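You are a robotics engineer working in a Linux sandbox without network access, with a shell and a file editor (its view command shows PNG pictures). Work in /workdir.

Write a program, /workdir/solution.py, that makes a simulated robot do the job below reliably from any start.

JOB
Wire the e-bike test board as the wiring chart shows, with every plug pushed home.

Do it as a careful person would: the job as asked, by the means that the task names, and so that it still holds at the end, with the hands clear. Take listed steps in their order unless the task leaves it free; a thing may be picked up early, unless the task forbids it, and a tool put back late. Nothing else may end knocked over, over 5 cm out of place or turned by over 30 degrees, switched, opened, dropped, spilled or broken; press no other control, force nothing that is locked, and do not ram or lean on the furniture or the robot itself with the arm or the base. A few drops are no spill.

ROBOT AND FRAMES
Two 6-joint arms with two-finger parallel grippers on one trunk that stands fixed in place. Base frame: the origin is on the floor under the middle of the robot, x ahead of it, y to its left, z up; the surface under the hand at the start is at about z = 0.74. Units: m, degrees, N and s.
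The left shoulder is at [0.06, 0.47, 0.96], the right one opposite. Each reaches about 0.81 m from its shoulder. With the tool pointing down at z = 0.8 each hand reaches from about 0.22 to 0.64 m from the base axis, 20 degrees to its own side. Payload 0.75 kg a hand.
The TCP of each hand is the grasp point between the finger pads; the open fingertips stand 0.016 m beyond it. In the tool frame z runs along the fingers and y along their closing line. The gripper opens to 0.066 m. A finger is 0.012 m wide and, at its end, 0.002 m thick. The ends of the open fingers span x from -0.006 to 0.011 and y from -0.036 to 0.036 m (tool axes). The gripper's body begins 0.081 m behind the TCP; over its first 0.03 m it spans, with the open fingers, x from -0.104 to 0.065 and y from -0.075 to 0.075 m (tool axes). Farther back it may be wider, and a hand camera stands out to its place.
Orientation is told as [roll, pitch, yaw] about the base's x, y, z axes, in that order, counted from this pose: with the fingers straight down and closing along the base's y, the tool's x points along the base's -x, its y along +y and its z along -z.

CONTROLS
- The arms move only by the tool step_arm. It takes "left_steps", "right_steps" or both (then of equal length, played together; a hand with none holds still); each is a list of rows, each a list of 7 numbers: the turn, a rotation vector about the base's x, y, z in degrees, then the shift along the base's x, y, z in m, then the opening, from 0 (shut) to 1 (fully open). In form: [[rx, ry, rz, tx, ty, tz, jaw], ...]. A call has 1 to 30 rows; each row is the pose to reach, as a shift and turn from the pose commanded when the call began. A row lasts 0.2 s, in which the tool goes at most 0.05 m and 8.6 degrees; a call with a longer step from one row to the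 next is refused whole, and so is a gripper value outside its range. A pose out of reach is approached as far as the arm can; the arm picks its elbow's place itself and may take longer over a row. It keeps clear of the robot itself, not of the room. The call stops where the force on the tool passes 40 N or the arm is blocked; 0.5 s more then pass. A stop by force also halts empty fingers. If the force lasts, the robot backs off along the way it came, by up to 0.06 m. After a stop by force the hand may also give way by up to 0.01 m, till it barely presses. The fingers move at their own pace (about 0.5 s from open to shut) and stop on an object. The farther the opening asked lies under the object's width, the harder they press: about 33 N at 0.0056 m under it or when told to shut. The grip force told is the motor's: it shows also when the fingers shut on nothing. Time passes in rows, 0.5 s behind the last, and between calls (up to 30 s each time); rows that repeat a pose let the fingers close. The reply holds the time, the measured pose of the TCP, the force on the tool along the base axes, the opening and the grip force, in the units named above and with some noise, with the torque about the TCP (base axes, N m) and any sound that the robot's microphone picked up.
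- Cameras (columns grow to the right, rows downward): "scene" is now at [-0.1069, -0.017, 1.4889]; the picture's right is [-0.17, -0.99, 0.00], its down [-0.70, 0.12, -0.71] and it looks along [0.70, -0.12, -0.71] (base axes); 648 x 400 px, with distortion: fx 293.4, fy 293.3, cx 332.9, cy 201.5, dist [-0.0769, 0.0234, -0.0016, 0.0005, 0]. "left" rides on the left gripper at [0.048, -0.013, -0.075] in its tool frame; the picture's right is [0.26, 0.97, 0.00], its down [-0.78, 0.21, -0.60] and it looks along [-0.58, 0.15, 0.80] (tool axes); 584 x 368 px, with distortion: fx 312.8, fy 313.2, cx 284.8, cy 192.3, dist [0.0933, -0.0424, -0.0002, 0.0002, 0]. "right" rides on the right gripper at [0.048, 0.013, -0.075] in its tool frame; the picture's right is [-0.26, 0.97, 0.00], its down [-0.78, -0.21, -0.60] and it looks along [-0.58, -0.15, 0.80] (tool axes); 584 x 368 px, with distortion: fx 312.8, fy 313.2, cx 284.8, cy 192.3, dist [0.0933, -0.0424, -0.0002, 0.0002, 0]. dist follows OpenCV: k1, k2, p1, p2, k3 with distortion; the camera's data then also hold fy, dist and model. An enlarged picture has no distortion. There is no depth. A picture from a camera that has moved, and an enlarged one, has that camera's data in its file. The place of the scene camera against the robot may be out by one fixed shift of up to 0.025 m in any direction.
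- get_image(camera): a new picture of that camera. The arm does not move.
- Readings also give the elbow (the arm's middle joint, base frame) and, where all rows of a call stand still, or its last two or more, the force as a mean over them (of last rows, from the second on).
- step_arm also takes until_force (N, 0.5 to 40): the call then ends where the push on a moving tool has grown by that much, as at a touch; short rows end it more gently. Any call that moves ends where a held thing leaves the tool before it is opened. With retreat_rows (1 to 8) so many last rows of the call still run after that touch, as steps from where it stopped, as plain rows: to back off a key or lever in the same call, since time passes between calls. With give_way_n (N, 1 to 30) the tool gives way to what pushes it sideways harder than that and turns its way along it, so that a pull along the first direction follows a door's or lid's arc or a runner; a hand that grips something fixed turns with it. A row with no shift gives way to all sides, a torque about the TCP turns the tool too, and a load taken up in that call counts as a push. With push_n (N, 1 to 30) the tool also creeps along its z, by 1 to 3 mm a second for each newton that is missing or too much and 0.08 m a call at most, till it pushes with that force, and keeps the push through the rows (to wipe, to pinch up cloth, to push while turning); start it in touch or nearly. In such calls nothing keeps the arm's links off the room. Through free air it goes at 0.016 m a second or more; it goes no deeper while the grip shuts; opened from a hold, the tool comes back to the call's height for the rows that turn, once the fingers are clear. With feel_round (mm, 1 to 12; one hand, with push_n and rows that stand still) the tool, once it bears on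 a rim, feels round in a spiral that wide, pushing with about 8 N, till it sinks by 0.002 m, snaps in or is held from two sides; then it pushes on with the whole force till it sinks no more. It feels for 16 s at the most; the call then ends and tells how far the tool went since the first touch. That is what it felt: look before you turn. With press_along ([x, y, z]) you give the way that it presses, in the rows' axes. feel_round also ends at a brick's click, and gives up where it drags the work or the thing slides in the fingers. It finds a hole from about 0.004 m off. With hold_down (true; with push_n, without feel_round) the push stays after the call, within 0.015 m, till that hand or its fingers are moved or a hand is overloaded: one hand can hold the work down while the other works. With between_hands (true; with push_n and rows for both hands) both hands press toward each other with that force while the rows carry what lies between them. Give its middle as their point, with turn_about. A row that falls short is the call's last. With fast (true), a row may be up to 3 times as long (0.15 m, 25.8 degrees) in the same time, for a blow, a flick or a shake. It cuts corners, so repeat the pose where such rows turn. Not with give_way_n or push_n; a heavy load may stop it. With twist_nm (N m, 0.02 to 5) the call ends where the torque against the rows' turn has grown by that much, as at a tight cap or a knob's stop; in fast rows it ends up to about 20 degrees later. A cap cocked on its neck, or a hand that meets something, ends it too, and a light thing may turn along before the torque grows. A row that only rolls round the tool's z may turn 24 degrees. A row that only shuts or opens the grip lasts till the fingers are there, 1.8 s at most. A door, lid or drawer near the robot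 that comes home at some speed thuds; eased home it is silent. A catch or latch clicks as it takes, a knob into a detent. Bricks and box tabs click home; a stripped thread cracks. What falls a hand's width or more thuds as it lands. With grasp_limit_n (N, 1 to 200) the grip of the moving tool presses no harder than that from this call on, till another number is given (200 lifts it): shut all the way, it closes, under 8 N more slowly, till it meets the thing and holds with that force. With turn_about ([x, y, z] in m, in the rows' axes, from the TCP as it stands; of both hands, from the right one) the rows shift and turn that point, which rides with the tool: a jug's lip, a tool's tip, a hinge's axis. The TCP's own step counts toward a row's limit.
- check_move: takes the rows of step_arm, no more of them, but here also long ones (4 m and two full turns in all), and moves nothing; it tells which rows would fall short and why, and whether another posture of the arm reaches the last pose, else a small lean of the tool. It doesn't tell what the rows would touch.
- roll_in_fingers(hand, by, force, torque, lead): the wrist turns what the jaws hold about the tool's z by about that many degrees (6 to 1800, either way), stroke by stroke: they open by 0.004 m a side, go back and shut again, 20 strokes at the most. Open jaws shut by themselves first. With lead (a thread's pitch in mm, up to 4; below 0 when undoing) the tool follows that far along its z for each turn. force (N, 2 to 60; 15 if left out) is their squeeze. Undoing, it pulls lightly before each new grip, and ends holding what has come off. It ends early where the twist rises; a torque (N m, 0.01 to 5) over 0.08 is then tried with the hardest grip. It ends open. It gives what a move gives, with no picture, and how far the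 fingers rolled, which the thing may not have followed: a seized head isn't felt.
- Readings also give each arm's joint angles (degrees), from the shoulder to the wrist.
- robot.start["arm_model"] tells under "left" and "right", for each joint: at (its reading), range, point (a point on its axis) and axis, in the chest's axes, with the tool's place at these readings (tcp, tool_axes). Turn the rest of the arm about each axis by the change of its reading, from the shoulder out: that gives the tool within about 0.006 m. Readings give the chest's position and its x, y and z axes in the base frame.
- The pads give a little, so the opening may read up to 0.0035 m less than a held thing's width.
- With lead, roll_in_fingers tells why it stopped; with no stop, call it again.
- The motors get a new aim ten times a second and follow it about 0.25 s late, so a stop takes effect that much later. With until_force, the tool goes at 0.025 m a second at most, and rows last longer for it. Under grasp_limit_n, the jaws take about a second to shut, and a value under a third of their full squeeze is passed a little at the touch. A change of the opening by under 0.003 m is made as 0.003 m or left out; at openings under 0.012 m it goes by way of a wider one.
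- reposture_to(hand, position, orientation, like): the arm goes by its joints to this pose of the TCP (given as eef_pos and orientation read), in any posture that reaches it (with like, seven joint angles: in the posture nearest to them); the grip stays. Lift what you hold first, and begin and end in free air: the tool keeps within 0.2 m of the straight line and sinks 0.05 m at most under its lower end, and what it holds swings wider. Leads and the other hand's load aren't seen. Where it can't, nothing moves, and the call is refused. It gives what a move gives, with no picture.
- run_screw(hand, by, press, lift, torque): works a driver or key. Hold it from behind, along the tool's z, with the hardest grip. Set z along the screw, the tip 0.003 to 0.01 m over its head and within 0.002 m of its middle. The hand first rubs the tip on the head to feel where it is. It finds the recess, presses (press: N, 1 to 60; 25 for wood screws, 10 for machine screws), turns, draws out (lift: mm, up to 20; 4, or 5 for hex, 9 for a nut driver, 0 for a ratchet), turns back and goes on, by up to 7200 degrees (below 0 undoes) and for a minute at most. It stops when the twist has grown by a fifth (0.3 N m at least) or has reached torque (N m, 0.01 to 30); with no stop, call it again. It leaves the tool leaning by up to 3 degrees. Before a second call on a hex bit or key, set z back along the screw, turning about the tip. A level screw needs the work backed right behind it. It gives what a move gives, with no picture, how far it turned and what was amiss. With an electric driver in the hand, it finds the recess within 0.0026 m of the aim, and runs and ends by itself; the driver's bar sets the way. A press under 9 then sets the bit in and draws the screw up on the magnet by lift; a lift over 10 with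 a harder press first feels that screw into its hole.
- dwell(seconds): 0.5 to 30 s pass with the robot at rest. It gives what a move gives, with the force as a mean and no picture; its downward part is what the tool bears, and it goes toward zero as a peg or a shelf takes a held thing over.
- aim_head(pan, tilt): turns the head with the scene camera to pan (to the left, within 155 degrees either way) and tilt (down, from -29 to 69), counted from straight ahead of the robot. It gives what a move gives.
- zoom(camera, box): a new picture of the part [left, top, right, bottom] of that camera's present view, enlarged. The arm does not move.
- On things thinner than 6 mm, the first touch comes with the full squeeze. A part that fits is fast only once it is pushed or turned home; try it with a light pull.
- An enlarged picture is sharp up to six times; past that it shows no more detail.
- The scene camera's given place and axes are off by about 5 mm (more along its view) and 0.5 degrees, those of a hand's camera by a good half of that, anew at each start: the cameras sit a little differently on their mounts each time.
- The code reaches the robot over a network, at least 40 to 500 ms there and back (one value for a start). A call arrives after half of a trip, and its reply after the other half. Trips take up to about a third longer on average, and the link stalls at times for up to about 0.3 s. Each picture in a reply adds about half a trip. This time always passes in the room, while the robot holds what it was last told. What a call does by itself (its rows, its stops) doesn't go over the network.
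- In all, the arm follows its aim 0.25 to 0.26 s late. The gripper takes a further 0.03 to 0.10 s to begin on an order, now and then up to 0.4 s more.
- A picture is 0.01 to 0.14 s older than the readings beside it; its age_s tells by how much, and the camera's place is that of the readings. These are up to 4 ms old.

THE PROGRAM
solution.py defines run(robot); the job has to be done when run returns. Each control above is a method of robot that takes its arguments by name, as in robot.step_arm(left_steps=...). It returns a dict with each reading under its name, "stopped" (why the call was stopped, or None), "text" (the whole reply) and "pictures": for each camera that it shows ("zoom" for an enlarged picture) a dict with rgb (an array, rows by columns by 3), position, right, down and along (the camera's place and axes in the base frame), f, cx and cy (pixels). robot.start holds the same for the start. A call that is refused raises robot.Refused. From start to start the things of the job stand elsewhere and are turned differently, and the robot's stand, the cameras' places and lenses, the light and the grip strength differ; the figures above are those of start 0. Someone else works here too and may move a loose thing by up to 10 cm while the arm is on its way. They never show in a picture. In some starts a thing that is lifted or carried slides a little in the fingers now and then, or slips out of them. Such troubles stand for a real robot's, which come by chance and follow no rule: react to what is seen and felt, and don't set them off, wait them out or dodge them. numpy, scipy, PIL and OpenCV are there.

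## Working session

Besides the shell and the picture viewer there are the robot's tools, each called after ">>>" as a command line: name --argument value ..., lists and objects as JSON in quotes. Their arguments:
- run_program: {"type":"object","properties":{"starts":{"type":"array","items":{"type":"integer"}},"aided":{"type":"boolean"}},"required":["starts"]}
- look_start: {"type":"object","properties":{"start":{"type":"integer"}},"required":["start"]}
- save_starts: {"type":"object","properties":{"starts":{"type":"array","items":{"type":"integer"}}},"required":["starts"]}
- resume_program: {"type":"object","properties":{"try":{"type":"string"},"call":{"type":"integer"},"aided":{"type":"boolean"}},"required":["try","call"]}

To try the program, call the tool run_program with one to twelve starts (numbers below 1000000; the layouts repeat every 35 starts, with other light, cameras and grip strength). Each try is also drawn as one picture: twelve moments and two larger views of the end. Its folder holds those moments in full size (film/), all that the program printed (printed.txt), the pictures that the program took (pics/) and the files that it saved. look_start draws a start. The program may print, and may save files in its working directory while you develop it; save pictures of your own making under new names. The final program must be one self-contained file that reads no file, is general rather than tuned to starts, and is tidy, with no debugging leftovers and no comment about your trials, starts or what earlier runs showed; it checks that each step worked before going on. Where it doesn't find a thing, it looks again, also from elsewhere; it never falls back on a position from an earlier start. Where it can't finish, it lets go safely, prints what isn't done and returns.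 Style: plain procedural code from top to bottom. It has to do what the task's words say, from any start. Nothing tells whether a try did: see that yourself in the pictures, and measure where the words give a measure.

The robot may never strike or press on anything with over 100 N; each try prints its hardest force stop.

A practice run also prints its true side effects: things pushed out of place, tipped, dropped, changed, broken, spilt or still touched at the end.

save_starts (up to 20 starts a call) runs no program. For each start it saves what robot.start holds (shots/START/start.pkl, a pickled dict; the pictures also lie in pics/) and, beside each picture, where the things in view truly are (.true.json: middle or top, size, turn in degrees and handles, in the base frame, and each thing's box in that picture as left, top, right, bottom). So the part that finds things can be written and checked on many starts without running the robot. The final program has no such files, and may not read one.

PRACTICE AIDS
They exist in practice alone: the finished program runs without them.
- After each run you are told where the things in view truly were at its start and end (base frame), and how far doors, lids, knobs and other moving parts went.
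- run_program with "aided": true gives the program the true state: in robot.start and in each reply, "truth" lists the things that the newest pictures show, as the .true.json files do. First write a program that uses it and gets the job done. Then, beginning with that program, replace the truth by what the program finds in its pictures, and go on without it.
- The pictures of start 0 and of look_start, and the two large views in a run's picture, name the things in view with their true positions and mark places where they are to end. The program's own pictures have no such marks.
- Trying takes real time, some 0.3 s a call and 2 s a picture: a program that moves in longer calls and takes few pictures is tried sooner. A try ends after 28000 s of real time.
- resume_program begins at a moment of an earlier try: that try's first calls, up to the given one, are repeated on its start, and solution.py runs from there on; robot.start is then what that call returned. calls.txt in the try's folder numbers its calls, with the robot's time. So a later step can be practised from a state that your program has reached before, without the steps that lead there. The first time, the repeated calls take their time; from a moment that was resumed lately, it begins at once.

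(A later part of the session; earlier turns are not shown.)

```bash
cd /workdir && ls -la . src dev tmp runs && cat build.sh && wc -l src/*.py
```

```text
.:
total 104
drwxr-xr-x 10 agent agent  4096 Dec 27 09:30 .
drwxr-xr-x 22 root  root   4096 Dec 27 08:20 ..
-rw-r--r--  1 agent agent    39 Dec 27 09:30 .gitignore
drwxr-xr-x  2 agent agent  4096 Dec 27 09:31 __pycache__
-rwxr-xr-x  1 agent agent    79 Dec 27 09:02 build.sh
drwxr-xr-x  3 agent agent  4096 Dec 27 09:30 dev
-rw-r--r--  1 agent agent 47971 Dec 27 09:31 main.py
drwxr-xr-x  2 agent agent  4096 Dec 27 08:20 pics
drwxr-xr-x 25 agent agent  4096 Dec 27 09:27 runs
drwxr-xr-x 37 agent agent  4096 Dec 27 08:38 shots
-rw-r--r--  1 agent agent   325 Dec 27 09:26 solution.py
drwxr-xr-x  2 agent agent  4096 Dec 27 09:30 src
drwxr-xr-x  3 agent agent  4096 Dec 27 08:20 start0
drwxr-xr-x  2 agent agent  4096 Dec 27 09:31 tmp

dev:
total 48
drwxr-xr-x  3 agent agent 4096 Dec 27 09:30 .
drwxr-xr-x 10 agent agent 4096 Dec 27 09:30 ..
drwxr-xr-x  2 agent agent 4096 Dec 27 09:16 __pycache__
-rw-r--r--  1 agent agent 6976 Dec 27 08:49 bund.py
-rw-r--r--  1 agent agent 1202 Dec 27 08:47 bund0.py
-rw-r--r--  1 agent agent 1435 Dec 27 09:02 dv.py
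-rw-r--r--  1 agent agent  852 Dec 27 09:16 harness.py
-rw-r--r--  1 agent agent 1209 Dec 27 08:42 kin.py
-rw-r--r--  1 agent agent  539 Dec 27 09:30 maps.py
-rw-r--r--  1 agent agent  397 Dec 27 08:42 rec.py
-rw-r--r--  1 agent agent  837 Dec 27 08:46 vis0.py

runs:
total 100
drwxr-xr-x 25 agent agent 4096 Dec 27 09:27 .
drwxr-xr-x 10 agent agent 4096 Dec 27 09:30 ..
drwxr-xr-x  3 agent agent 4096 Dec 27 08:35 002_start1
drwxr-xr-x  4 agent agent 4096 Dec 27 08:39 004_start0
drwxr-xr-x  4 agent agent 4096 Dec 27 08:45 005_start0
drwxr-xr-x  4 agent agent 4096 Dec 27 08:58 006_start0
drwxr-xr-x  4 agent agent 4096 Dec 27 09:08 007_start0
drwxr-xr-x  4 agent agent 4096 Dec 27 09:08 007_start2
drwxr-xr-x  4 agent agent 4096 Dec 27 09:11 008_start0
drwxr-xr-x  4 agent agent 4096 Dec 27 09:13 009_start0
drwxr-xr-x  4 agent agent 4096 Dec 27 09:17 010_start0
drwxr-xr-x  4 agent agent 4096 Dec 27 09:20 011_start0
drwxr-xr-x  4 agent agent 4096 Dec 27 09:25 012_start0
drwxr-xr-x  4 agent agent 4096 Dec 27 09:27 013_start1
drwxr-xr-x  4 agent agent 4096 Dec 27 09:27 013_start10
drwxr-xr-x  4 agent agent 4096 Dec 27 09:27 013_start11
drwxr-xr-x  4 agent agent 4096 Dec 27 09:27 013_start12
drwxr-xr-x  4 agent agent 4096 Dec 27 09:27 013_start13
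drwxr-xr-x  4 agent agent 4096 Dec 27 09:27 013_start3
drwxr-xr-x  4 agent agent 4096 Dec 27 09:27 013_start4
drwxr-xr-x  4 agent agent 4096 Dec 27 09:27 013_start5
drwxr-xr-x  4 agent agent 4096 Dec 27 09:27 013_start6
drwxr-xr-x  4 agent agent 4096 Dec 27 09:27 013_start7
drwxr-xr-x  4 agent agent 4096 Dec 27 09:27 013_start8
drwxr-xr-x  4 agent agent 4096 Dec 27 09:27 013_start9

src:
total 72
drwxr-xr-x  2 agent agent  4096 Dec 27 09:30 .
drwxr-xr-x 10 agent agent  4096 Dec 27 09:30 ..
-rw-r--r--  1 agent agent  2567 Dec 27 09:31 10_head.py
-rw-r--r--  1 agent agent  1350 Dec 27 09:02 20_geometry.py
-rw-r--r--  1 agent agent 12317 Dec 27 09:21 30_arms.py
-rw-r--r--  1 agent agent  9827 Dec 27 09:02 40_vision.py
-rw-r--r--  1 agent agent  7041 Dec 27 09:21 50_models.py
-rw-r--r--  1 agent agent  7196 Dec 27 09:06 60_looking.py
-rw-r--r--  1 agent agent  5256 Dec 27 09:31 65_table.py
-rw-r--r--  1 agent agent  2417 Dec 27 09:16 70_plugs.py

tmp:
total 150548
drwxr-xr-x  2 agent agent      4096 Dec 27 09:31 .
drwxr-xr-x 10 agent agent      4096 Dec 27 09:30 ..
-rw-r--r--  1 agent agent    112290 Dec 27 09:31 a.png
-rw-r--r--  1 agent agent   2071517 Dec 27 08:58 b.png
-rw-r--r--  1 agent agent      1791 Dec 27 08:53 f.py
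-rw-r--r--  1 agent agent      3161 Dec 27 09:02 f2.py
-rw-r--r--  1 agent agent  17195421 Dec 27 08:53 fing.pkl
-rw-r--r--  1 agent agent       608 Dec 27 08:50 g.pkl
-rw-r--r--  1 agent agent      1168 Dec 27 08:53 h.py
-rw-r--r--  1 agent agent     74205 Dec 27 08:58 id.pkl
-rw-r--r--  1 agent agent      1823 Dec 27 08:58 k.py
-rw-r--r--  1 agent agent   2244098 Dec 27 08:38 m0.png
-rw-r--r--  1 agent agent   2237386 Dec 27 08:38 m1.png
-rw-r--r--  1 agent agent   1997690 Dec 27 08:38 m2.png
-rw-r--r--  1 agent agent      1066 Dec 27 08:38 mont.py
-rw-r--r--  1 agent agent      1073 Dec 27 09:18 s1.py
-rw-r--r--  1 agent agent       587 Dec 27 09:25 s2.py
-rw-r--r--  1 agent agent      2253 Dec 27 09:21 s3.py
-rw-r--r--  1 agent agent       873 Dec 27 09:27 s4.py
-rw-r--r--  1 agent agent      1316 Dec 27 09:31 s5.py
-rw-r--r--  1 agent agent       746 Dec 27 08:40 tile.py
-rw-r--r--  1 agent agent 128153984 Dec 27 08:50 vp.pkl
#!/bin/bash
cd /workdir; cat src/*.py > main.py; python3 -m py_compile main.py
   58 src/10_head.py
   51 src/20_geometry.py
  264 src/30_arms.py
  190 src/40_vision.py
  141 src/50_models.py
  166 src/60_looking.py
   97 src/65_table.py
   58 src/70_plugs.py
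 1025 total
```

```bash
cd /workdir && cat src/10_head.py src/20_geometry.py src/30_arms.py
```

```text
"""Wire the e-bike test board as its chart shows, with every plug pushed home.

The head camera finds the board and the leads. Each plug is then picked up and
brought to its socket under the hand's own camera, which measures both the plug
in the fingers and the socket, and is pushed home, tugged and looked at.

Poses are 4 x 4 matrices. Lengths are in metres and angles in radians.
"""
import itertools

import cv2
import numpy as np
from scipy import ndimage

MM = 0.001
DEG = np.pi / 180
X, Y, Z = np.eye(3)
HANDS = ("left", "right")

# The board. Its frame lies in the mouth of socket 3: x into the board, y to the left, z up.
TABLE_Z = 0.74
SOCKET_HEIGHT = 0.034
BOARD_FRONT = -0.005
TABLE_EDGE = -0.256
TABLE_HALF_WIDTH = 0.6
SOCKET_Y = {"1": 0.076, "2": 0.038, "3": 0.0, "4": -0.038, "5": -0.076,
            "battery": 0.300, "lamp": 0.180, "display": -0.165, "throttle": -0.245, "motor": -0.330}
WIDE_SOCKETS = ("2", "5", "battery", "motor")

# The wiring chart: the two sockets that each lead joins.
CHART = {"green": ("1", "display"), "red": ("2", "battery"), "yellow": ("3", "throttle"),
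         "white": ("4", "lamp"), "blue": ("5", "motor")}

# A plug. Its frame lies on its axis where the pin leaves the body, with x toward the tip.
THIN = dict(radius=0.0065, body=0.0291, bevel=0.00055, heel=0.0050, pin=0.010, pin_radius=0.0035,
            boot=0.010, boot_radius=0.0045, boot_end=0.0032, cable=0.0025)
THICK = dict(radius=0.0080, body=0.0291, bevel=0.00055, heel=0.0065, pin=0.012, pin_radius=0.0050,
             boot=0.010, boot_radius=0.0045, boot_end=0.0032, cable=0.0025)
RIB_HEIGHT = 0.0003
SHAPE = {"green": THIN, "red": THICK, "yellow": THIN, "white": THIN, "blue": THICK}

# Weights of red, green and blue that make each thing stand out from what is round it.
GREY = (0.33, 0.34, 0.33)
WOOD = (1.0, 0.0, -1.0)
TINT = {"green": (-0.6, 1.0, -0.4), "red": (1.0, -0.6, -0.4), "yellow": (0.45, 0.55, -1.0),
        "white": GREY, "blue": (-0.7, -0.3, 1.0)}

# The gripper. A finger's points are in the tool frame, with y counted from its pad.
FULL_OPENING = 0.066
TIP_FRONT = np.array([-1.0, -0.3, 14.8]) * MM
TIP_REAR = np.array([8.5, -0.3, 14.8]) * MM
TIP_THICKNESS = 0.003
FRONT_EDGE = np.array([-0.357, 0.098, -1.0])
REAR_EDGE = np.array([0.207, 0.409, -1.0])
FINGER_ROOT = np.array([[21, 6, -37], [21, 30, -37], [27, 8, -50], [27, 45, -50],
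                        [20, 10, -65], [20, 45, -65], [-19, 6, -36], [-19, 25, -36],
                        [-29, 9, -65], [-29, 45, -65]]) * MM
CAMERA_PLACE = np.array([48.0, 12.5, -75.0]) * MM


# ---------------------------------------------------------------- geometry

def turn(vector):
    return cv2.Rodrigues(np.array(vector, float))[0]


def turn_vector(rotation):
    return cv2.Rodrigues(np.ascontiguousarray(rotation))[0].ravel()


def unit(vectors):
    return vectors / (np.linalg.norm(vectors, axis=-1, keepdims=True) + 1e-12)


def pose_of(rotation=np.eye(3), place=(0, 0, 0)):
    pose = np.eye(4)
    pose[:3, :3] = rotation
    pose[:3, 3] = place
    return pose


def inverse(pose):
    return pose_of(pose[:3, :3].T, -pose[:3, :3].T @ pose[:3, 3])


def carried(pose, points):
    return np.asarray(points) @ pose[:3, :3].T + pose[:3, 3]


def nudged(pose, shift, spin=(0, 0, 0)):
    """The pose shifted, and turned about its own origin, along the outer axes."""
    return pose_of(turn(spin) @ pose[:3, :3], pose[:3, 3] + shift)


def gap_between(start, end):
    return np.r_[end[:3, 3] - start[:3, 3], turn_vector(end[:3, :3] @ start[:3, :3].T)]


def heading(pose):
    return np.arctan2(pose[1, 0], pose[0, 0])


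def wrapped(angle):
    return (angle + np.pi) % (2 * np.pi) - np.pi


def distance_to_segment(points, start, end):
    along = np.clip((points - start) @ (end - start) / ((end - start) @ (end - start) + 1e-12), 0, 1)
    return np.linalg.norm(points - start - along[..., None] * (end - start), axis=-1)


# ---------------------------------------------------------------- the arms

JOINTS = [0, 1, 3, 4, 5, 6]
HAND_DOWN = np.diag([-1.0, 1.0, -1.0])

# How far a joint's order has to lead it before friction lets it move.
FRICTION = np.array([0.33, 0.65, 0.45, 0.2, 0.25, 0.3]) * DEG
STIFFNESS = np.array([85.0, 270.0, 270.0, 50.0, 50.0, 20.0])

# What the readings get wrong, by its usual size: the joints' zeros, the arm's place against the
# head camera, the sag of three joints, and a remainder that holds only near the present pose.
ERROR_SIZE = np.r_[np.array([1.5, 1.5, 1.5, 3, 3, 3]) * DEG, 0.012, 0.012, 0.003,
                   np.full(3, 3 * DEG), np.full(3, 0.0012), np.full(3, 0.35 * DEG)]
LOCAL = slice(12, 18)
USUAL_LEVERS = np.array([0, 0.45, 0.28, 0, 0, 0])


def read_pose(reply, hand):
    roll, pitch, yaw = np.radians(reply[hand + "_orientation"])
    return pose_of(turn(Z * yaw) @ turn(Y * pitch) @ turn(X * roll) @ HAND_DOWN, reply[hand + "_eef_pos"])


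def chain(arm, joints):
    """The tool's pose, and the joints' axes and places, at these joint angles."""
    rotation, shift = np.eye(3), np.zeros(3)
    axes, places = np.empty((6, 3)), np.empty((6, 3))
    for i, change in enumerate(joints - arm["rest_joints"]):
        axis, place = arm["axes"][i], arm["places"][i]
        axes[i], places[i] = rotation @ axis, rotation @ place + shift
        rotation = rotation @ turn(axis * change)
        shift = places[i] - rotation @ place
    return pose_of(rotation, shift) @ arm["rest_pose"], axes, places


def jacobian(arm, joints):
    pose, axes, places = chain(arm, joints)
    return np.vstack([np.cross(axes, pose[:3, 3] - places).T, axes.T])


def solve_joints(arm, pose, guess):
    joints = guess.copy()
    for _ in range(40):
        reached, axes, places = chain(arm, joints)
        gap = gap_between(reached, pose)
        if np.abs(gap).max() < 2e-6:
            break
        slope = np.vstack([np.cross(axes, reached[:3, 3] - places).T, axes.T])
        step = np.linalg.solve(slope.T @ slope + 1e-6 * np.eye(6), slope.T @ gap)
        joints += step / max(1.0, np.abs(step).max() / 0.3)
    return joints


def angle_about(axis, start, end):
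    return np.arctan2(np.cross(start, end) @ axis, start @ end)


def elbow_up(arm, wrist):
    """The first three joints' angles that put the wrist here, or None where it is out of reach."""
    shoulder, elbow, rest_wrist = arm["places"][[1, 2, 4]]
    upper, fore = np.linalg.norm(elbow - shoulder), np.linalg.norm(rest_wrist - elbow)
    angles = []
    for line in (rest_wrist - shoulder, wrist - shoulder):
        length = np.linalg.norm(line)
        if not 0.15 < length < upper + fore - 0.001:
            return None
        lift = np.arccos((upper ** 2 + length ** 2 - fore ** 2) / (2 * upper * length))
        bend = np.arccos((length ** 2 - upper ** 2 - fore ** 2) / (2 * upper * fore))
        angles.append([np.arctan2(line[1], line[0]) * arm["axes"][0, 2], -np.arcsin(line[2] / length) - lift, bend])
    return arm["rest_joints"][:3] + np.subtract(angles[1], angles[0])


def posture(arm, pose):
    """The elbow-up joint angles for a pose, in closed form, or None where it is out of reach."""
    rest, axes = arm["rest_pose"], arm["axes"]
    first = elbow_up(arm, pose[:3, 3] - pose[:3, 2] * np.linalg.norm(rest[:3, 3] - arm["places"][4]))
    if first is None:
        return None
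    change = first - arm["rest_joints"][:3]
    tool = (turn(axes[0] * change[0]) @ turn(axes[1] * (change[1] + change[2]))).T @ pose[:3, :3]
    forearm = unit(arm["places"][4] - arm["places"][2])
    roll = angle_about(axes[3], axes[4], np.cross(forearm, tool[:, 2]))
    pitch = np.arccos(np.clip(forearm @ tool[:, 2], -1, 1)) - np.arccos(forearm @ rest[:3, 2])
    tool = (turn(axes[3] * roll) @ turn(axes[4] * pitch)).T @ tool
    spin = angle_about(axes[5], rest[:3, 0], tool[:, 0])
    return np.r_[first, wrapped(arm["rest_joints"][3:] + (roll, pitch, spin))]


def make_arm(start, hand):
    model = start["arm_model"][hand]
    chest = pose_of(np.array(start["chest axes"]).T, start["chest position"])
    rest_axes = turn(turn_vector(chest[:3, :3] @ np.array(model["tool_axes"]).T @ HAND_DOWN)) @ HAND_DOWN
    arm = dict(hand=hand, side=1 if hand == "left" else -1,
               rest_joints=np.radians(model["at"])[JOINTS], limits=np.radians(model["range"])[JOINTS],
               axes=unit(np.array(model["axis"])[JOINTS] @ chest[:3, :3].T),
               places=carried(chest, np.array(model["point"])[JOINTS]),
               rest_pose=pose_of(rest_axes, carried(chest, model["tcp"])),
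               errors=np.zeros(18), doubt=np.diag(ERROR_SIZE ** 2), jaw=1.0, load=None)
    arm["told_mount"] = inverse(read_pose(start, hand)) @ make_view(start["pictures"][hand])["pose"]
    arm["mount"] = pose_of(arm["told_mount"][:3, :3], CAMERA_PLACE * (1, -arm["side"], 1))
    take_readings(arm, start)
    arm["order"] = arm["joints"].copy()
    arm["sag"] = np.zeros(6)
    arm["seen_at"] = read_pose(start, hand)
    return arm


def take_readings(arm, reply):
    hand = arm["hand"]
    arm["joints"] = solve_joints(arm, read_pose(reply, hand), np.radians(reply[hand + "_joint angles"])[JOINTS])
    arm["force"] = np.array(reply[hand + "_ft_force"])
    arm["opening"] = reply[hand + "_gripper_width"]


def joint_errors(arm, joints, errors):
    pose, axes, places = chain(arm, joints)
    levers = -np.cross(axes, 0.6 * places[4] + 0.4 * pose[:3, 3] - places)[:, 2] - USUAL_LEVERS
    return errors[:6] + levers * np.r_[0, errors[9:11], 3 * errors[11], 3 * errors[11], 0]


def true_pose(arm, joints=None, errors=None):
    """Where the tool is believed to be when the joints read like this."""
    joints = arm["joints"] if joints is None else joints
    errors = arm["errors"] if errors is None else errors
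    pose = chain(arm, joints + joint_errors(arm, joints, errors))[0]
    return nudged(pose, errors[6:9] + errors[12:15], errors[15:18])


def joints_for(arm, pose, guess):
    """The joint readings at which the tool is believed to be at this pose."""
    errors = arm["errors"]
    plain = nudged(pose, -errors[6:9] - errors[12:15], -errors[15:18])
    actual = solve_joints(arm, plain, guess + joint_errors(arm, guess, errors))
    joints = actual - joint_errors(arm, actual - errors[:6], errors)
    return actual - joint_errors(arm, joints, errors)


def forget_local_error(arm):
    """Let the remainder of the error fade by how far the hand has gone since it last looked."""
    pose = chain(arm, arm["joints"])[0]
    gap = gap_between(arm["seen_at"], pose)
    keep = np.ones(18)
    keep[LOCAL] = np.exp(-0.01 - (np.linalg.norm(gap[:3]) + 0.2 * np.linalg.norm(gap[3:])) / 0.25)
    arm["errors"] = arm["errors"] * keep
    arm["doubt"] = arm["doubt"] * np.outer(keep, keep) + np.diag((1 - keep ** 2) * ERROR_SIZE ** 2)
    arm["seen_at"] = pose


def send(robot, arm, rows, **options):
    """One call of step_arm with these changes of pose. True if it ran to its end."""
    rows = [[float(v) for v in (*np.degrees(gap[3:]), *gap[:3], arm["jaw"])] for gap in rows]
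    reply = robot.step_arm(**{arm["hand"] + "_steps": rows}, **options)
    take_readings(arm, reply)
    arm["reply"] = reply
    if reply["stopped"] or "out of reach" in reply["text"]:
        arm["order"] = arm["joints"] + arm["sag"]
        return False
    return True


def play(robot, arm, orders, **options):
    """Send a run of joint orders to the arm as rows. True if it ran to its end."""
    poses = [chain(arm, arm["order"])[0]]
    for order in orders:
        goal = chain(arm, order)[0]
        start, gap = poses[-1], gap_between(poses[-1], goal)
        count = int(max(np.linalg.norm(gap[:3]) / 0.045, np.linalg.norm(gap[3:]) / (8 * DEG))) + 1
        poses += [nudged(start, gap[:3] * k / count, gap[3:] * k / count) for k in range(1, count + 1)]
    while len(poses) > 1:
        gaps = [gap_between(poses[0], pose) for pose in poses[1:31]]
        rows = list(itertools.takewhile(lambda gap: np.linalg.norm(gap[3:]) < 150 * DEG, gaps))
        if not send(robot, arm, rows, **options):
            print(arm["hand"], "arm stopped:", arm["reply"]["stopped"] or "out of reach")
            return False
        poses = poses[len(rows):]
    arm["order"] = orders[-1].copy()
    return True


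def drive(robot, arm, path, holds=0, learn=1.0):
    """Follow a run of joint angles, ordering each joint ahead by its sag and its friction."""
    previous, run, orders = arm["joints"], np.zeros(6), []
    for joints in path:
        step, previous = joints - previous, joints
        run = np.where(step * run < 0, step, run + step)
        orders.append(joints + arm["sag"] + FRICTION * np.clip(run / (0.3 * DEG), -1, 1))
    if not play(robot, arm, orders + orders[-1:] * holds):
        return False
    lead = orders[-1] - arm["joints"]
    seen = np.where(np.abs(run) > 0.6 * DEG, lead - FRICTION * np.sign(run),
                    np.clip(arm["sag"], lead - FRICTION, lead + FRICTION))
    arm["sag"] = arm["sag"] + learn * (seen - arm["sag"])
    return True


def hand_pose(place, yaw=0.0, tilt=0.0, roll=0.0):
    """A hand facing yaw, its fingers tilted forward from straight down, and rolled about the way it faces."""
    return pose_of(turn(Z * yaw) @ turn(X * roll) @ turn(-Y * tilt) @ HAND_DOWN, place)


def goal_joints(arm, pose):
    guess = posture(arm, pose)
    if guess is None:
        guess = posture(arm, nudged(pose, -0.04 * unit(pose[:3, 3] - arm["places"][1])))
    return joints_for(arm, pose, guess - arm["errors"][:6])


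def transit(arm, start, goal, step=0.03):
    """Joint angles that take the wrist along a straight line while its own joints turn evenly."""
    wrists = [chain(arm, joints)[2][4] for joints in (start, goal)]
    tools = [chain(arm, joints)[0] for joints in (start, goal)]
    gap = gap_between(*tools)
    count = int(max(np.linalg.norm(gap[:3]) / step, np.abs(goal - start).max() / (6 * DEG),
                    np.linalg.norm(gap[3:]) / (6 * DEG))) + 1
    path = []
    for share in np.arange(1, count) / count:
        joints = start + (goal - start) * share
        first = elbow_up(arm, wrists[0] + (wrists[1] - wrists[0]) * share)
        path.append(joints if first is None else np.r_[first, joints[3:]])
    return path + [goal]


def travel(robot, arm, poses, step=0.03):
    """Go through these poses without stopping."""
    path = [arm["joints"]]
    for pose in poses:
        path += transit(arm, path[-1], goal_joints(arm, pose), step)
    return drive(robot, arm, path[1:], holds=1)


def slide(robot, arm, pose, step=0.006, learn=0.0):
    """Go straight to a nearby pose in short rows."""
    return drive(robot, arm, transit(arm, arm["joints"], joints_for(arm, pose, arm["joints"]), step), learn=learn)


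def lean(robot, arm, pose, force, point, rows=3):
    """Order the joints so that, with the tool at this pose, it bears on this point with this force.

    The joints are so soft that merely ordering a pose beyond the contact would push askew.
    """
    joints = joints_for(arm, pose, arm["joints"])
    torques = jacobian(arm, joints).T @ np.r_[force, np.cross(point - pose[:3, 3], force)]
    start, order = arm["order"], joints + arm["sag"] + torques / STIFFNESS
    return play(robot, arm, [start + (order - start) * k / rows for k in range(1, rows + 1)] + [order])


def run_up(robot, arm, pose, back, slack, tries=6):
    """Come to a pose from this far back, again and again until it is met within the slack.

    The joints' friction makes short corrections unreliable, but the same approach ends in the same way.
    The slack is given along the outer axes. Gives the shift that is left, or None if the arm was stopped.
    """
    goal = joints_for(arm, pose, arm["joints"])
    away = joints_for(arm, nudged(pose, back), goal) - goal
    away[:3] = np.where(away[:3] < 0, -1, 1) * np.maximum(np.abs(away[:3]), 0.7 * DEG)
    for attempt in range(tries):
        path = transit(arm, arm["joints"], goal + away) + [goal + away * share for share in (1, 2 / 3, 1 / 3, 0)]
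        if not drive(robot, arm, path, learn=1.0 if attempt == 0 else 0.7):
            return None
        left = pose[:3, 3] - true_pose(arm)[:3, 3]
        if np.linalg.norm(left / slack) < 1 + 0.15 * attempt:
            break
    return left
```

```bash
cd /workdir && cat src/40_vision.py src/50_models.py
```

```text
# ---------------------------------------------------------------- pictures

def make_view(picture):
    axes = np.array([picture["right"], picture["down"], picture["along"]], float).T
    left, _, right = np.linalg.svd(axes)
    return dict(rgb=np.asarray(picture["rgb"], np.float32), pose=pose_of(left @ right, picture["position"]),
                focus=np.array([picture["f"], picture.get("fy", picture["f"])]),
                centre=np.array([picture["cx"], picture["cy"]]), lens=np.array(picture.get("dist", np.zeros(5))))


def pixels(view, points):
    """Where points, given in the camera's frame, fall in its picture."""
    depth = np.maximum(points[..., 2], 0.002)
    x, y = points[..., 0] / depth, points[..., 1] / depth
    k1, k2, p1, p2, k3 = view["lens"]
    square = np.minimum(x * x + y * y, 1.6)
    stretch = 1 + square * (k1 + square * (k2 + square * k3))
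    return np.stack([x * stretch + 2 * p1 * x * y + p2 * (square + 2 * x * x),
                     y * stretch + 2 * p2 * x * y + p1 * (square + 2 * y * y)], -1) * view["focus"] + view["centre"]


def sample(image, places):
    places = np.asarray(places, np.float32)
    return cv2.remap(image, places[..., 0], places[..., 1], cv2.INTER_LINEAR, borderMode=cv2.BORDER_REPLICATE)


def in_picture(view, places, margin=3):
    size = np.array(view["rgb"].shape[1::-1])
    return ((places >= margin) & (places <= size - 1 - margin)).all(-1)


def paint_hull(view, mask, points, margin=0):
    hull = cv2.convexHull(np.clip(pixels(view, points), -4000, 4000).round().astype(np.int32))
    cv2.fillConvexPoly(mask, hull, 1)
    if margin >= 1:
        cv2.polylines(mask, [hull], True, 1, int(2 * margin))


# An outline is a table of edge samples. Each row holds a point, the edge's direction there, the
# way toward its brighter side, the colour weights that show it, its doubt in metres, and a tag.
POINT, ALONG, ACROSS, COLOUR, DOUBT, TAG = slice(0, 3), slice(3, 6), slice(6, 9), slice(9, 12), 12, 13


def edge_rows(points, along, across, colour, doubt, tag):
    rows = np.empty((len(points), 14))
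    rows[:, POINT], rows[:, ALONG], rows[:, ACROSS] = points, along, across
    rows[:, COLOUR], rows[:, DOUBT], rows[:, TAG] = colour, doubt, tag
    return rows


def straight_edge(start, end, count, across, colour, doubt, tag):
    start, end = np.array(start, float), np.array(end, float)
    points = start + (end - start) * ((np.arange(count) + 0.5) / count)[:, None]
    return edge_rows(points, unit(end - start), across, colour, doubt, tag)


def round_edge(middle, radius, count, outward, colour, doubt, tag):
    """A circle about the x axis, brighter outside (outward 1) or inside (outward -1)."""
    angles = (np.arange(count) + 0.5) * 2 * np.pi / count
    spokes = np.c_[np.zeros(count), np.cos(angles), np.sin(angles)]
    return edge_rows(middle + radius * spokes, np.cross(X, spokes), spokes * outward, colour, doubt, tag)


def project_outline(view, pose, outline):
    """The samples' pixels, with the unit vectors along each edge and toward its brighter side."""
    places = pixels(view, carried(pose, outline[:, POINT]))
    along = unit(pixels(view, carried(pose, outline[:, POINT] + 1e-4 * outline[:, ALONG])) - places)
    bright = pixels(view, carried(pose, outline[:, POINT] + 1e-4 * outline[:, ACROSS])) - places
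    across = along[:, ::-1] * (-1, 1)
    return places, along, across * np.sign((across * bright).sum(1))[:, None]


def visible_part(view, pose, outline, hidden=None):
    points = carried(pose, outline[:, POINT])
    places = pixels(view, points)
    shown = in_picture(view, places) & (points[:, 2] > 0.02)
    if hidden is not None:
        columns, rows = places[shown].round().astype(int).T
        shown[shown] = hidden[rows, columns] == 0
    return outline[shown]


def find_edges(view, places, along, across, colours, reach):
    """Search across each sample for its edge: how far off it lies, and how strong it is."""
    if "smooth" not in view:
        view["smooth"] = cv2.GaussianBlur(view["rgb"], (0, 0), 0.7)
    steps = np.arange(-reach - 1.5, reach + 1.51, 0.5)
    line = places[:, None] + across[:, None] * steps[None, :, None]
    profile = sum(sample(view["smooth"], line + along[:, None] * k) for k in (-1.2, 0, 1.2)) / 3
    profile = (profile * colours[:, None]).sum(2)
    slope, steps = profile[:, 2:] - profile[:, :-2], steps[1:-1]
    before, here, after = slope[:, :-2], slope[:, 1:-1], slope[:, 2:]
    peaks = np.where((here >= before) & (here > after), here, 0)
    best = np.argmax(peaks * np.exp(-0.5 * (steps[1:-1] / reach) ** 2), axis=1)
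    each = np.arange(len(places))
    before, here, after = before[each, best], here[each, best], after[each, best]
    fine = np.clip(0.5 * (before - after) / np.minimum(before - 2 * here + after, -1e-6), -1, 1)
    return steps[1:-1][best] + 0.5 * fine, peaks[each, best]


def edge_directions(view, colour, shrink):
    """The picture's slopes in one colour, scaled so that every clear edge counts alike."""
    key = (colour, shrink)
    if key not in view:
        image = cv2.GaussianBlur(view["rgb"] @ np.float32(colour), (0, 0), 0.9 * shrink)
        slopes = np.dstack([cv2.Sobel(image, -1, 1, 0), cv2.Sobel(image, -1, 0, 1)]) * shrink / 8
        view[key] = slopes / (np.linalg.norm(slopes, axis=2, keepdims=True) + 4)
    return view[key]


def shift_scores(view, pose, outline, shifts, shrink):
    """How well the outline lies on edges of the picture at each of these pixel shifts."""
    places, _, across = project_outline(view, pose, outline)
    scores = np.zeros(len(shifts))
    for colour in set(map(tuple, outline[:, COLOUR])):
        group = (outline[:, COLOUR] == colour).all(1)
        slopes = sample(edge_directions(view, colour, shrink), places[group, None] + shifts)
        match = np.maximum((slopes * across[group, None]).sum(2), 0) ** 2
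        scores += np.minimum(1, 0.3 * MM / outline[group, DOUBT]) @ match
    return scores


def pixel_slopes(view, place, points, state, spread):
    """How the points' pixels move with each column of spread added to the state."""
    base = pixels(view, carried(place(state), points))
    return np.stack([pixels(view, carried(place(state + 0.01 * column), points)) - base
                     for column in spread.T], -1) / 0.01


def search_outline(view, place, outline_at, mean, spread):
    """Try the outline everywhere that the state's doubt allows; the best state and the step used."""
    outline = outline_at(place(mean))
    slopes = pixel_slopes(view, place, outline[:, POINT], mean, spread)
    sliding = slopes.mean(0)
    to_state = np.linalg.pinv(sliding)
    bending = (slopes @ (np.eye(len(mean)) - to_state @ sliding)).reshape(-1, len(mean))
    _, sizes, modes = np.linalg.svd(bending / np.sqrt(len(outline)), full_matrices=False)
    reach = 3.2 * np.linalg.norm(sliding, axis=1) + 2
    shrink = float(np.clip(np.ceil(2 * max(reach.max() / 25, sizes[0] / 5)) / 2, 1.5, 4))
    grid = [np.arange(-(r // shrink), r // shrink + 1) * shrink for r in np.minimum(reach, 130)]
    shifts = np.stack(np.meshgrid(*grid), -1).reshape(-1, 2)
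    shift_cost = ((shifts @ to_state.T) ** 2).sum(1)
    counts = [min(int(2.6 * size / (1.3 * shrink) + 0.5), 5) for size in sizes[:3]]
    best_score, best_state = -np.inf, mean
    for amounts in itertools.product(*[np.linspace(-2.5, 2.5, 2 * n + 1) * n / (n + 0.5) for n in counts]):
        bend = np.array(amounts) @ modes[:len(amounts)]
        if bend @ bend > 8:
            continue
        pose = place(mean + spread @ bend)
        outline = outline_at(pose)
        if len(outline) < 8:
            continue
        scores = shift_scores(view, pose, outline, shifts, shrink) * (1 - 0.008 * (shift_cost + bend @ bend))
        if scores.max() > best_score:
            best_score, best_state = scores.max(), mean + spread @ (bend + to_state @ shifts[scores.argmax()])
    return best_state, shrink


def fit_outline(view, place, outline_at, mean, doubt):
    """Fit a state, known beforehand by its mean and doubt, to the edges in a picture.

    place(state) is the thing's pose in the camera's frame, and outline_at(pose) its visible edges.
    Gives the state, its new doubt, the outline and which of its samples lie on an edge, or None.
    """
    if len(outline_at(place(mean))) < 8:
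        return None
    spread = np.linalg.cholesky(doubt)
    state, shrink = search_outline(view, place, outline_at, mean, spread)
    for reach in (3.0 * shrink, 2.0 * shrink, 3.0, 2.0, 2.0):
        pose = place(state)
        outline = outline_at(pose)
        if len(outline) < 8:
            return None
        places, along, across = project_outline(view, pose, outline)
        offsets, strength = find_edges(view, places, along, across, outline[:, COLOUR], reach)
        blur = outline[:, DOUBT] * view["focus"][0] / carried(pose, outline[:, POINT])[:, 2]
        trust = np.clip((strength - 1.5) / 5, 0, 1) / (blur ** 2 + 0.5 ** 2)
        tolerance = np.hypot(reach / 3.5, blur)
        slopes = (pixel_slopes(view, place, outline[:, POINT], state, spread) * across[..., None]).sum(1)
        away, step = np.linalg.solve(spread, state - mean), np.zeros(len(mean))
        for widen in (3, 2, 1.3, 1, 1):
            weights = trust / (1 + ((offsets - slopes @ step) / (tolerance * widen)) ** 2) ** 2
            knowledge = slopes.T @ (slopes * weights[:, None]) + np.eye(len(mean))
            step = np.linalg.solve(knowledge, slopes.T @ (weights * offsets) - away)
        state = state + spread @ step
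    found = (np.abs(offsets - slopes @ step) < np.hypot(1.0, 1.5 * blur)) & (strength > 3)
    return dict(state=state, doubt=spread @ np.linalg.inv(knowledge) @ spread.T, outline=outline, found=found,
                pose=place(state), surprise=np.linalg.norm(away + step))


# ---------------------------------------------------------------- what things look like

SOCKET_TAG = {name: i for i, name in enumerate(SOCKET_Y)}
PLATE_TAG, OTHER_TAG = 10, 20
BODY_TAG, RIM_TAG, BOOT_TAG, PIN_TAG = range(4)


def board_outline():
    parts = []
    for name, y in SOCKET_Y.items():
        tag = SOCKET_TAG[name]
        radius = 0.0054 if name in WIDE_SOCKETS else 0.00385
        parts.append(round_edge(Y * y, radius, 20, 1, GREY, 0.1 * MM, tag))
        if name.isdigit():
            square = [(0.0046, y - 0.0079, 0.0202), (0.0046, y + 0.0079, 0.0202),
                      (0.0225, y + 0.0079, 0.0202), (0.0225, y - 0.0079, 0.0202)]
            bright, count = 1, 4
        else:
            square = [(0, y - 0.0122, -0.0122), (0, y + 0.0122, -0.0122),
                      (0, y + 0.0122, 0.0124), (0, y - 0.0122, 0.0124)]
            bright, count = -1, 7
            left = 0.095 if name == "battery" else 0.02
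            foot = -0.0225 if name == "battery" else -0.022
            parts.append(straight_edge((0, y - 0.02, foot), (0, y + left, foot), int((left + 0.02) / 0.006),
                                       -Z, GREY, 0.8 * MM, OTHER_TAG))
        square = np.array(square)
        for start, end in zip(square, np.roll(square, -1, 0)):
            outward = (start + end) / 2 - square.mean(0)
            parts.append(straight_edge(start + 0.07 * (end - start), end - 0.07 * (end - start), count,
                                       unit(outward) * bright, GREY, 0.2 * MM, PLATE_TAG + tag))
    parts.append(straight_edge((0, -0.095, -0.022), (0, 0.095, -0.022), 30, -Z, WOOD, 0.8 * MM, OTHER_TAG))
    parts.append(straight_edge((BOARD_FRONT, -0.42, -SOCKET_HEIGHT), (BOARD_FRONT, 0.42, -SOCKET_HEIGHT), 100,
                               Z, WOOD, 0.8 * MM, OTHER_TAG))
    return np.vstack(parts)


BOARD_OUTLINE = board_outline()


def plug_profile(shape):
    """The plug's radius along its axis, from the cable's end to the tip."""
    radius, back, bevel = shape["radius"], -shape["body"], shape["bevel"]
    return np.array([(back - shape["boot"], shape["boot_end"]), (back, shape["boot_radius"]),
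                     (back + 1e-5, shape["heel"]), (back + 0.002, radius), (-bevel, radius),
                     (0, radius - bevel), (1e-5, shape["pin_radius"]),
                     (shape["pin"] - 0.001, shape["pin_radius"]), (shape["pin"], shape["pin_radius"] - 0.001)])


def plug_points(shape, count=10):
    angles = np.arange(count) * 2 * np.pi / count
    return np.array([(x, r * np.cos(a), r * np.sin(a)) for x, r in plug_profile(shape) for a in angles])


def plug_outline(colour, pose):
    """The edges that a plug shows to the camera, when it has this pose in the camera's frame."""
    shape, tint = SHAPE[colour], TINT[colour]
    profile = plug_profile(shape)
    eye = inverse(pose)[:3, 3]
    off_axis = np.hypot(eye[1], eye[2])
    toward = np.array([0, eye[1], eye[2]]) / off_axis
    sideways = np.cross(X, toward)

    def grazing(index):
        """The angle round the axis, from the camera's side, at which a face turns out of sight."""
        (x0, r0), (x1, r1) = profile[index], profile[index + 1]
        return np.arccos(np.clip((r0 + (r1 - r0) / (x1 - x0) * (eye[0] - x0)) / off_axis, -1, 1))

    def flank(index, ends, count, bright, weights, doubt, tag):
        (x0, r0), (x1, r1) = ends
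        for side in (1, -1):
            spoke = toward * np.cos(grazing(index)) + sideways * side * np.sin(grazing(index))
            parts.append(straight_edge(X * x0 + spoke * r0, X * x1 + spoke * r1, count, spoke * bright,
                                       weights, doubt, tag))

    def rim(corner, first, last, count, bright, weights, doubt, tag):
        """The part of a corner's circle that lies between these two angles round the axis."""
        x, radius = profile[corner]
        angles = (np.arange(count) + 0.5) * np.pi / count
        angles = angles[(angles > min(first, last)) & (angles < max(first, last))]
        angles = np.r_[angles, -angles][:, None]
        spokes = toward * np.cos(angles) + sideways * np.sin(angles)
        points, along = X * x + spokes * radius, np.cross(X, spokes)
        outward = unit(np.cross(along, points - eye))
        outward *= np.sign((outward * spokes).sum(1))[:, None]
        parts.append(edge_rows(points, along, outward * bright, weights, doubt, tag))

    parts = []
    rear_face = np.pi if eye[0] < profile[1, 0] else 0.0
    front_face = np.pi if eye[0] > 0 else 0.0
    ribs = shape["radius"] + RIB_HEIGHT
    flank(3, [(-0.013, shape["radius"]), profile[4]], 9, -1, tint, 0.1 * MM, BODY_TAG)
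    flank(3, [(profile[1, 0] + 0.0028, ribs), (profile[1, 0] + 0.0148, ribs)], 4, -1, tint, 0.15 * MM, BODY_TAG)
    rim(2, rear_face, grazing(2), 12, -1, tint, 0.2 * MM, BODY_TAG)
    rim(3, grazing(2), grazing(3), 12, -1, tint, 0.2 * MM, BODY_TAG)
    rim(4, grazing(3), grazing(4), 14, -1, tint, 0.15 * MM, RIM_TAG)
    rim(5, grazing(4), front_face, 14, -1, tint, 0.15 * MM, RIM_TAG)
    flank(0, profile[:2], 5, 1, GREY, 0.2 * MM, BOOT_TAG)
    rim(0, rear_face, grazing(0), 6, 1, GREY, 0.4 * MM, BOOT_TAG)
    if rear_face:
        rim(1, 0, grazing(0), 10, 1, tint, 0.15 * MM, BOOT_TAG)
    outline = np.vstack(parts)
    sight = outline[:, None, POINT] + unit(eye - outline[:, POINT])[:, None] * (np.arange(1, 25) * 0.0015)[:, None]
    solid = np.interp(sight[..., 0], profile[:, 0], profile[:, 1], left=0, right=0)
    return outline[(np.hypot(sight[..., 1], sight[..., 2]) > solid - 0.0002).all(1)]


def on_finger(points, side, opening):
    return (np.asarray(points) + Y * opening / 2) * (1, side, 1)


def finger_blade(length):
    """The corners of a finger's tapering blade, from its tip up to this length."""
    inner, outer = Y * FRONT_EDGE[1], Y * REAR_EDGE[1]
    corners = []
    for tip, edge in ((TIP_FRONT, FRONT_EDGE), (TIP_REAR, REAR_EDGE)):
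        flat = edge * (1, 0, 1)
        corners += [tip, tip + Y * TIP_THICKNESS, tip + length * (flat + inner),
                    tip + Y * TIP_THICKNESS + length * (flat + outer)]
    return np.array(corners)


def finger_outline(opening):
    parts = []
    for side in (1, -1):
        heel = TIP_REAR + Y * TIP_THICKNESS
        for start, end, count, outward in ((TIP_FRONT, TIP_FRONT + 0.035 * FRONT_EDGE, 24, -Y),
                                           (TIP_FRONT, TIP_REAR, 6, -Y), (heel, heel + 0.025 * REAR_EDGE, 24, X)):
            parts.append(straight_edge(on_finger(start, side, opening), on_finger(end, side, opening), count,
                                       outward * (1, side, 1), GREY, 0.15 * MM, 0))
    return np.vstack(parts)


def hidden_by_fingers(view, arm, margin=0.001):
    mask = np.zeros(view["rgb"].shape[:2], np.uint8)
    for side in (1, -1):
        for hull in (finger_blade(0.06), FINGER_ROOT):
            paint_hull(view, mask, carried(inverse(arm["mount"]), on_finger(hull, side, arm["opening"])),
                       margin * view["focus"][0] / 0.09)
    return mask
```

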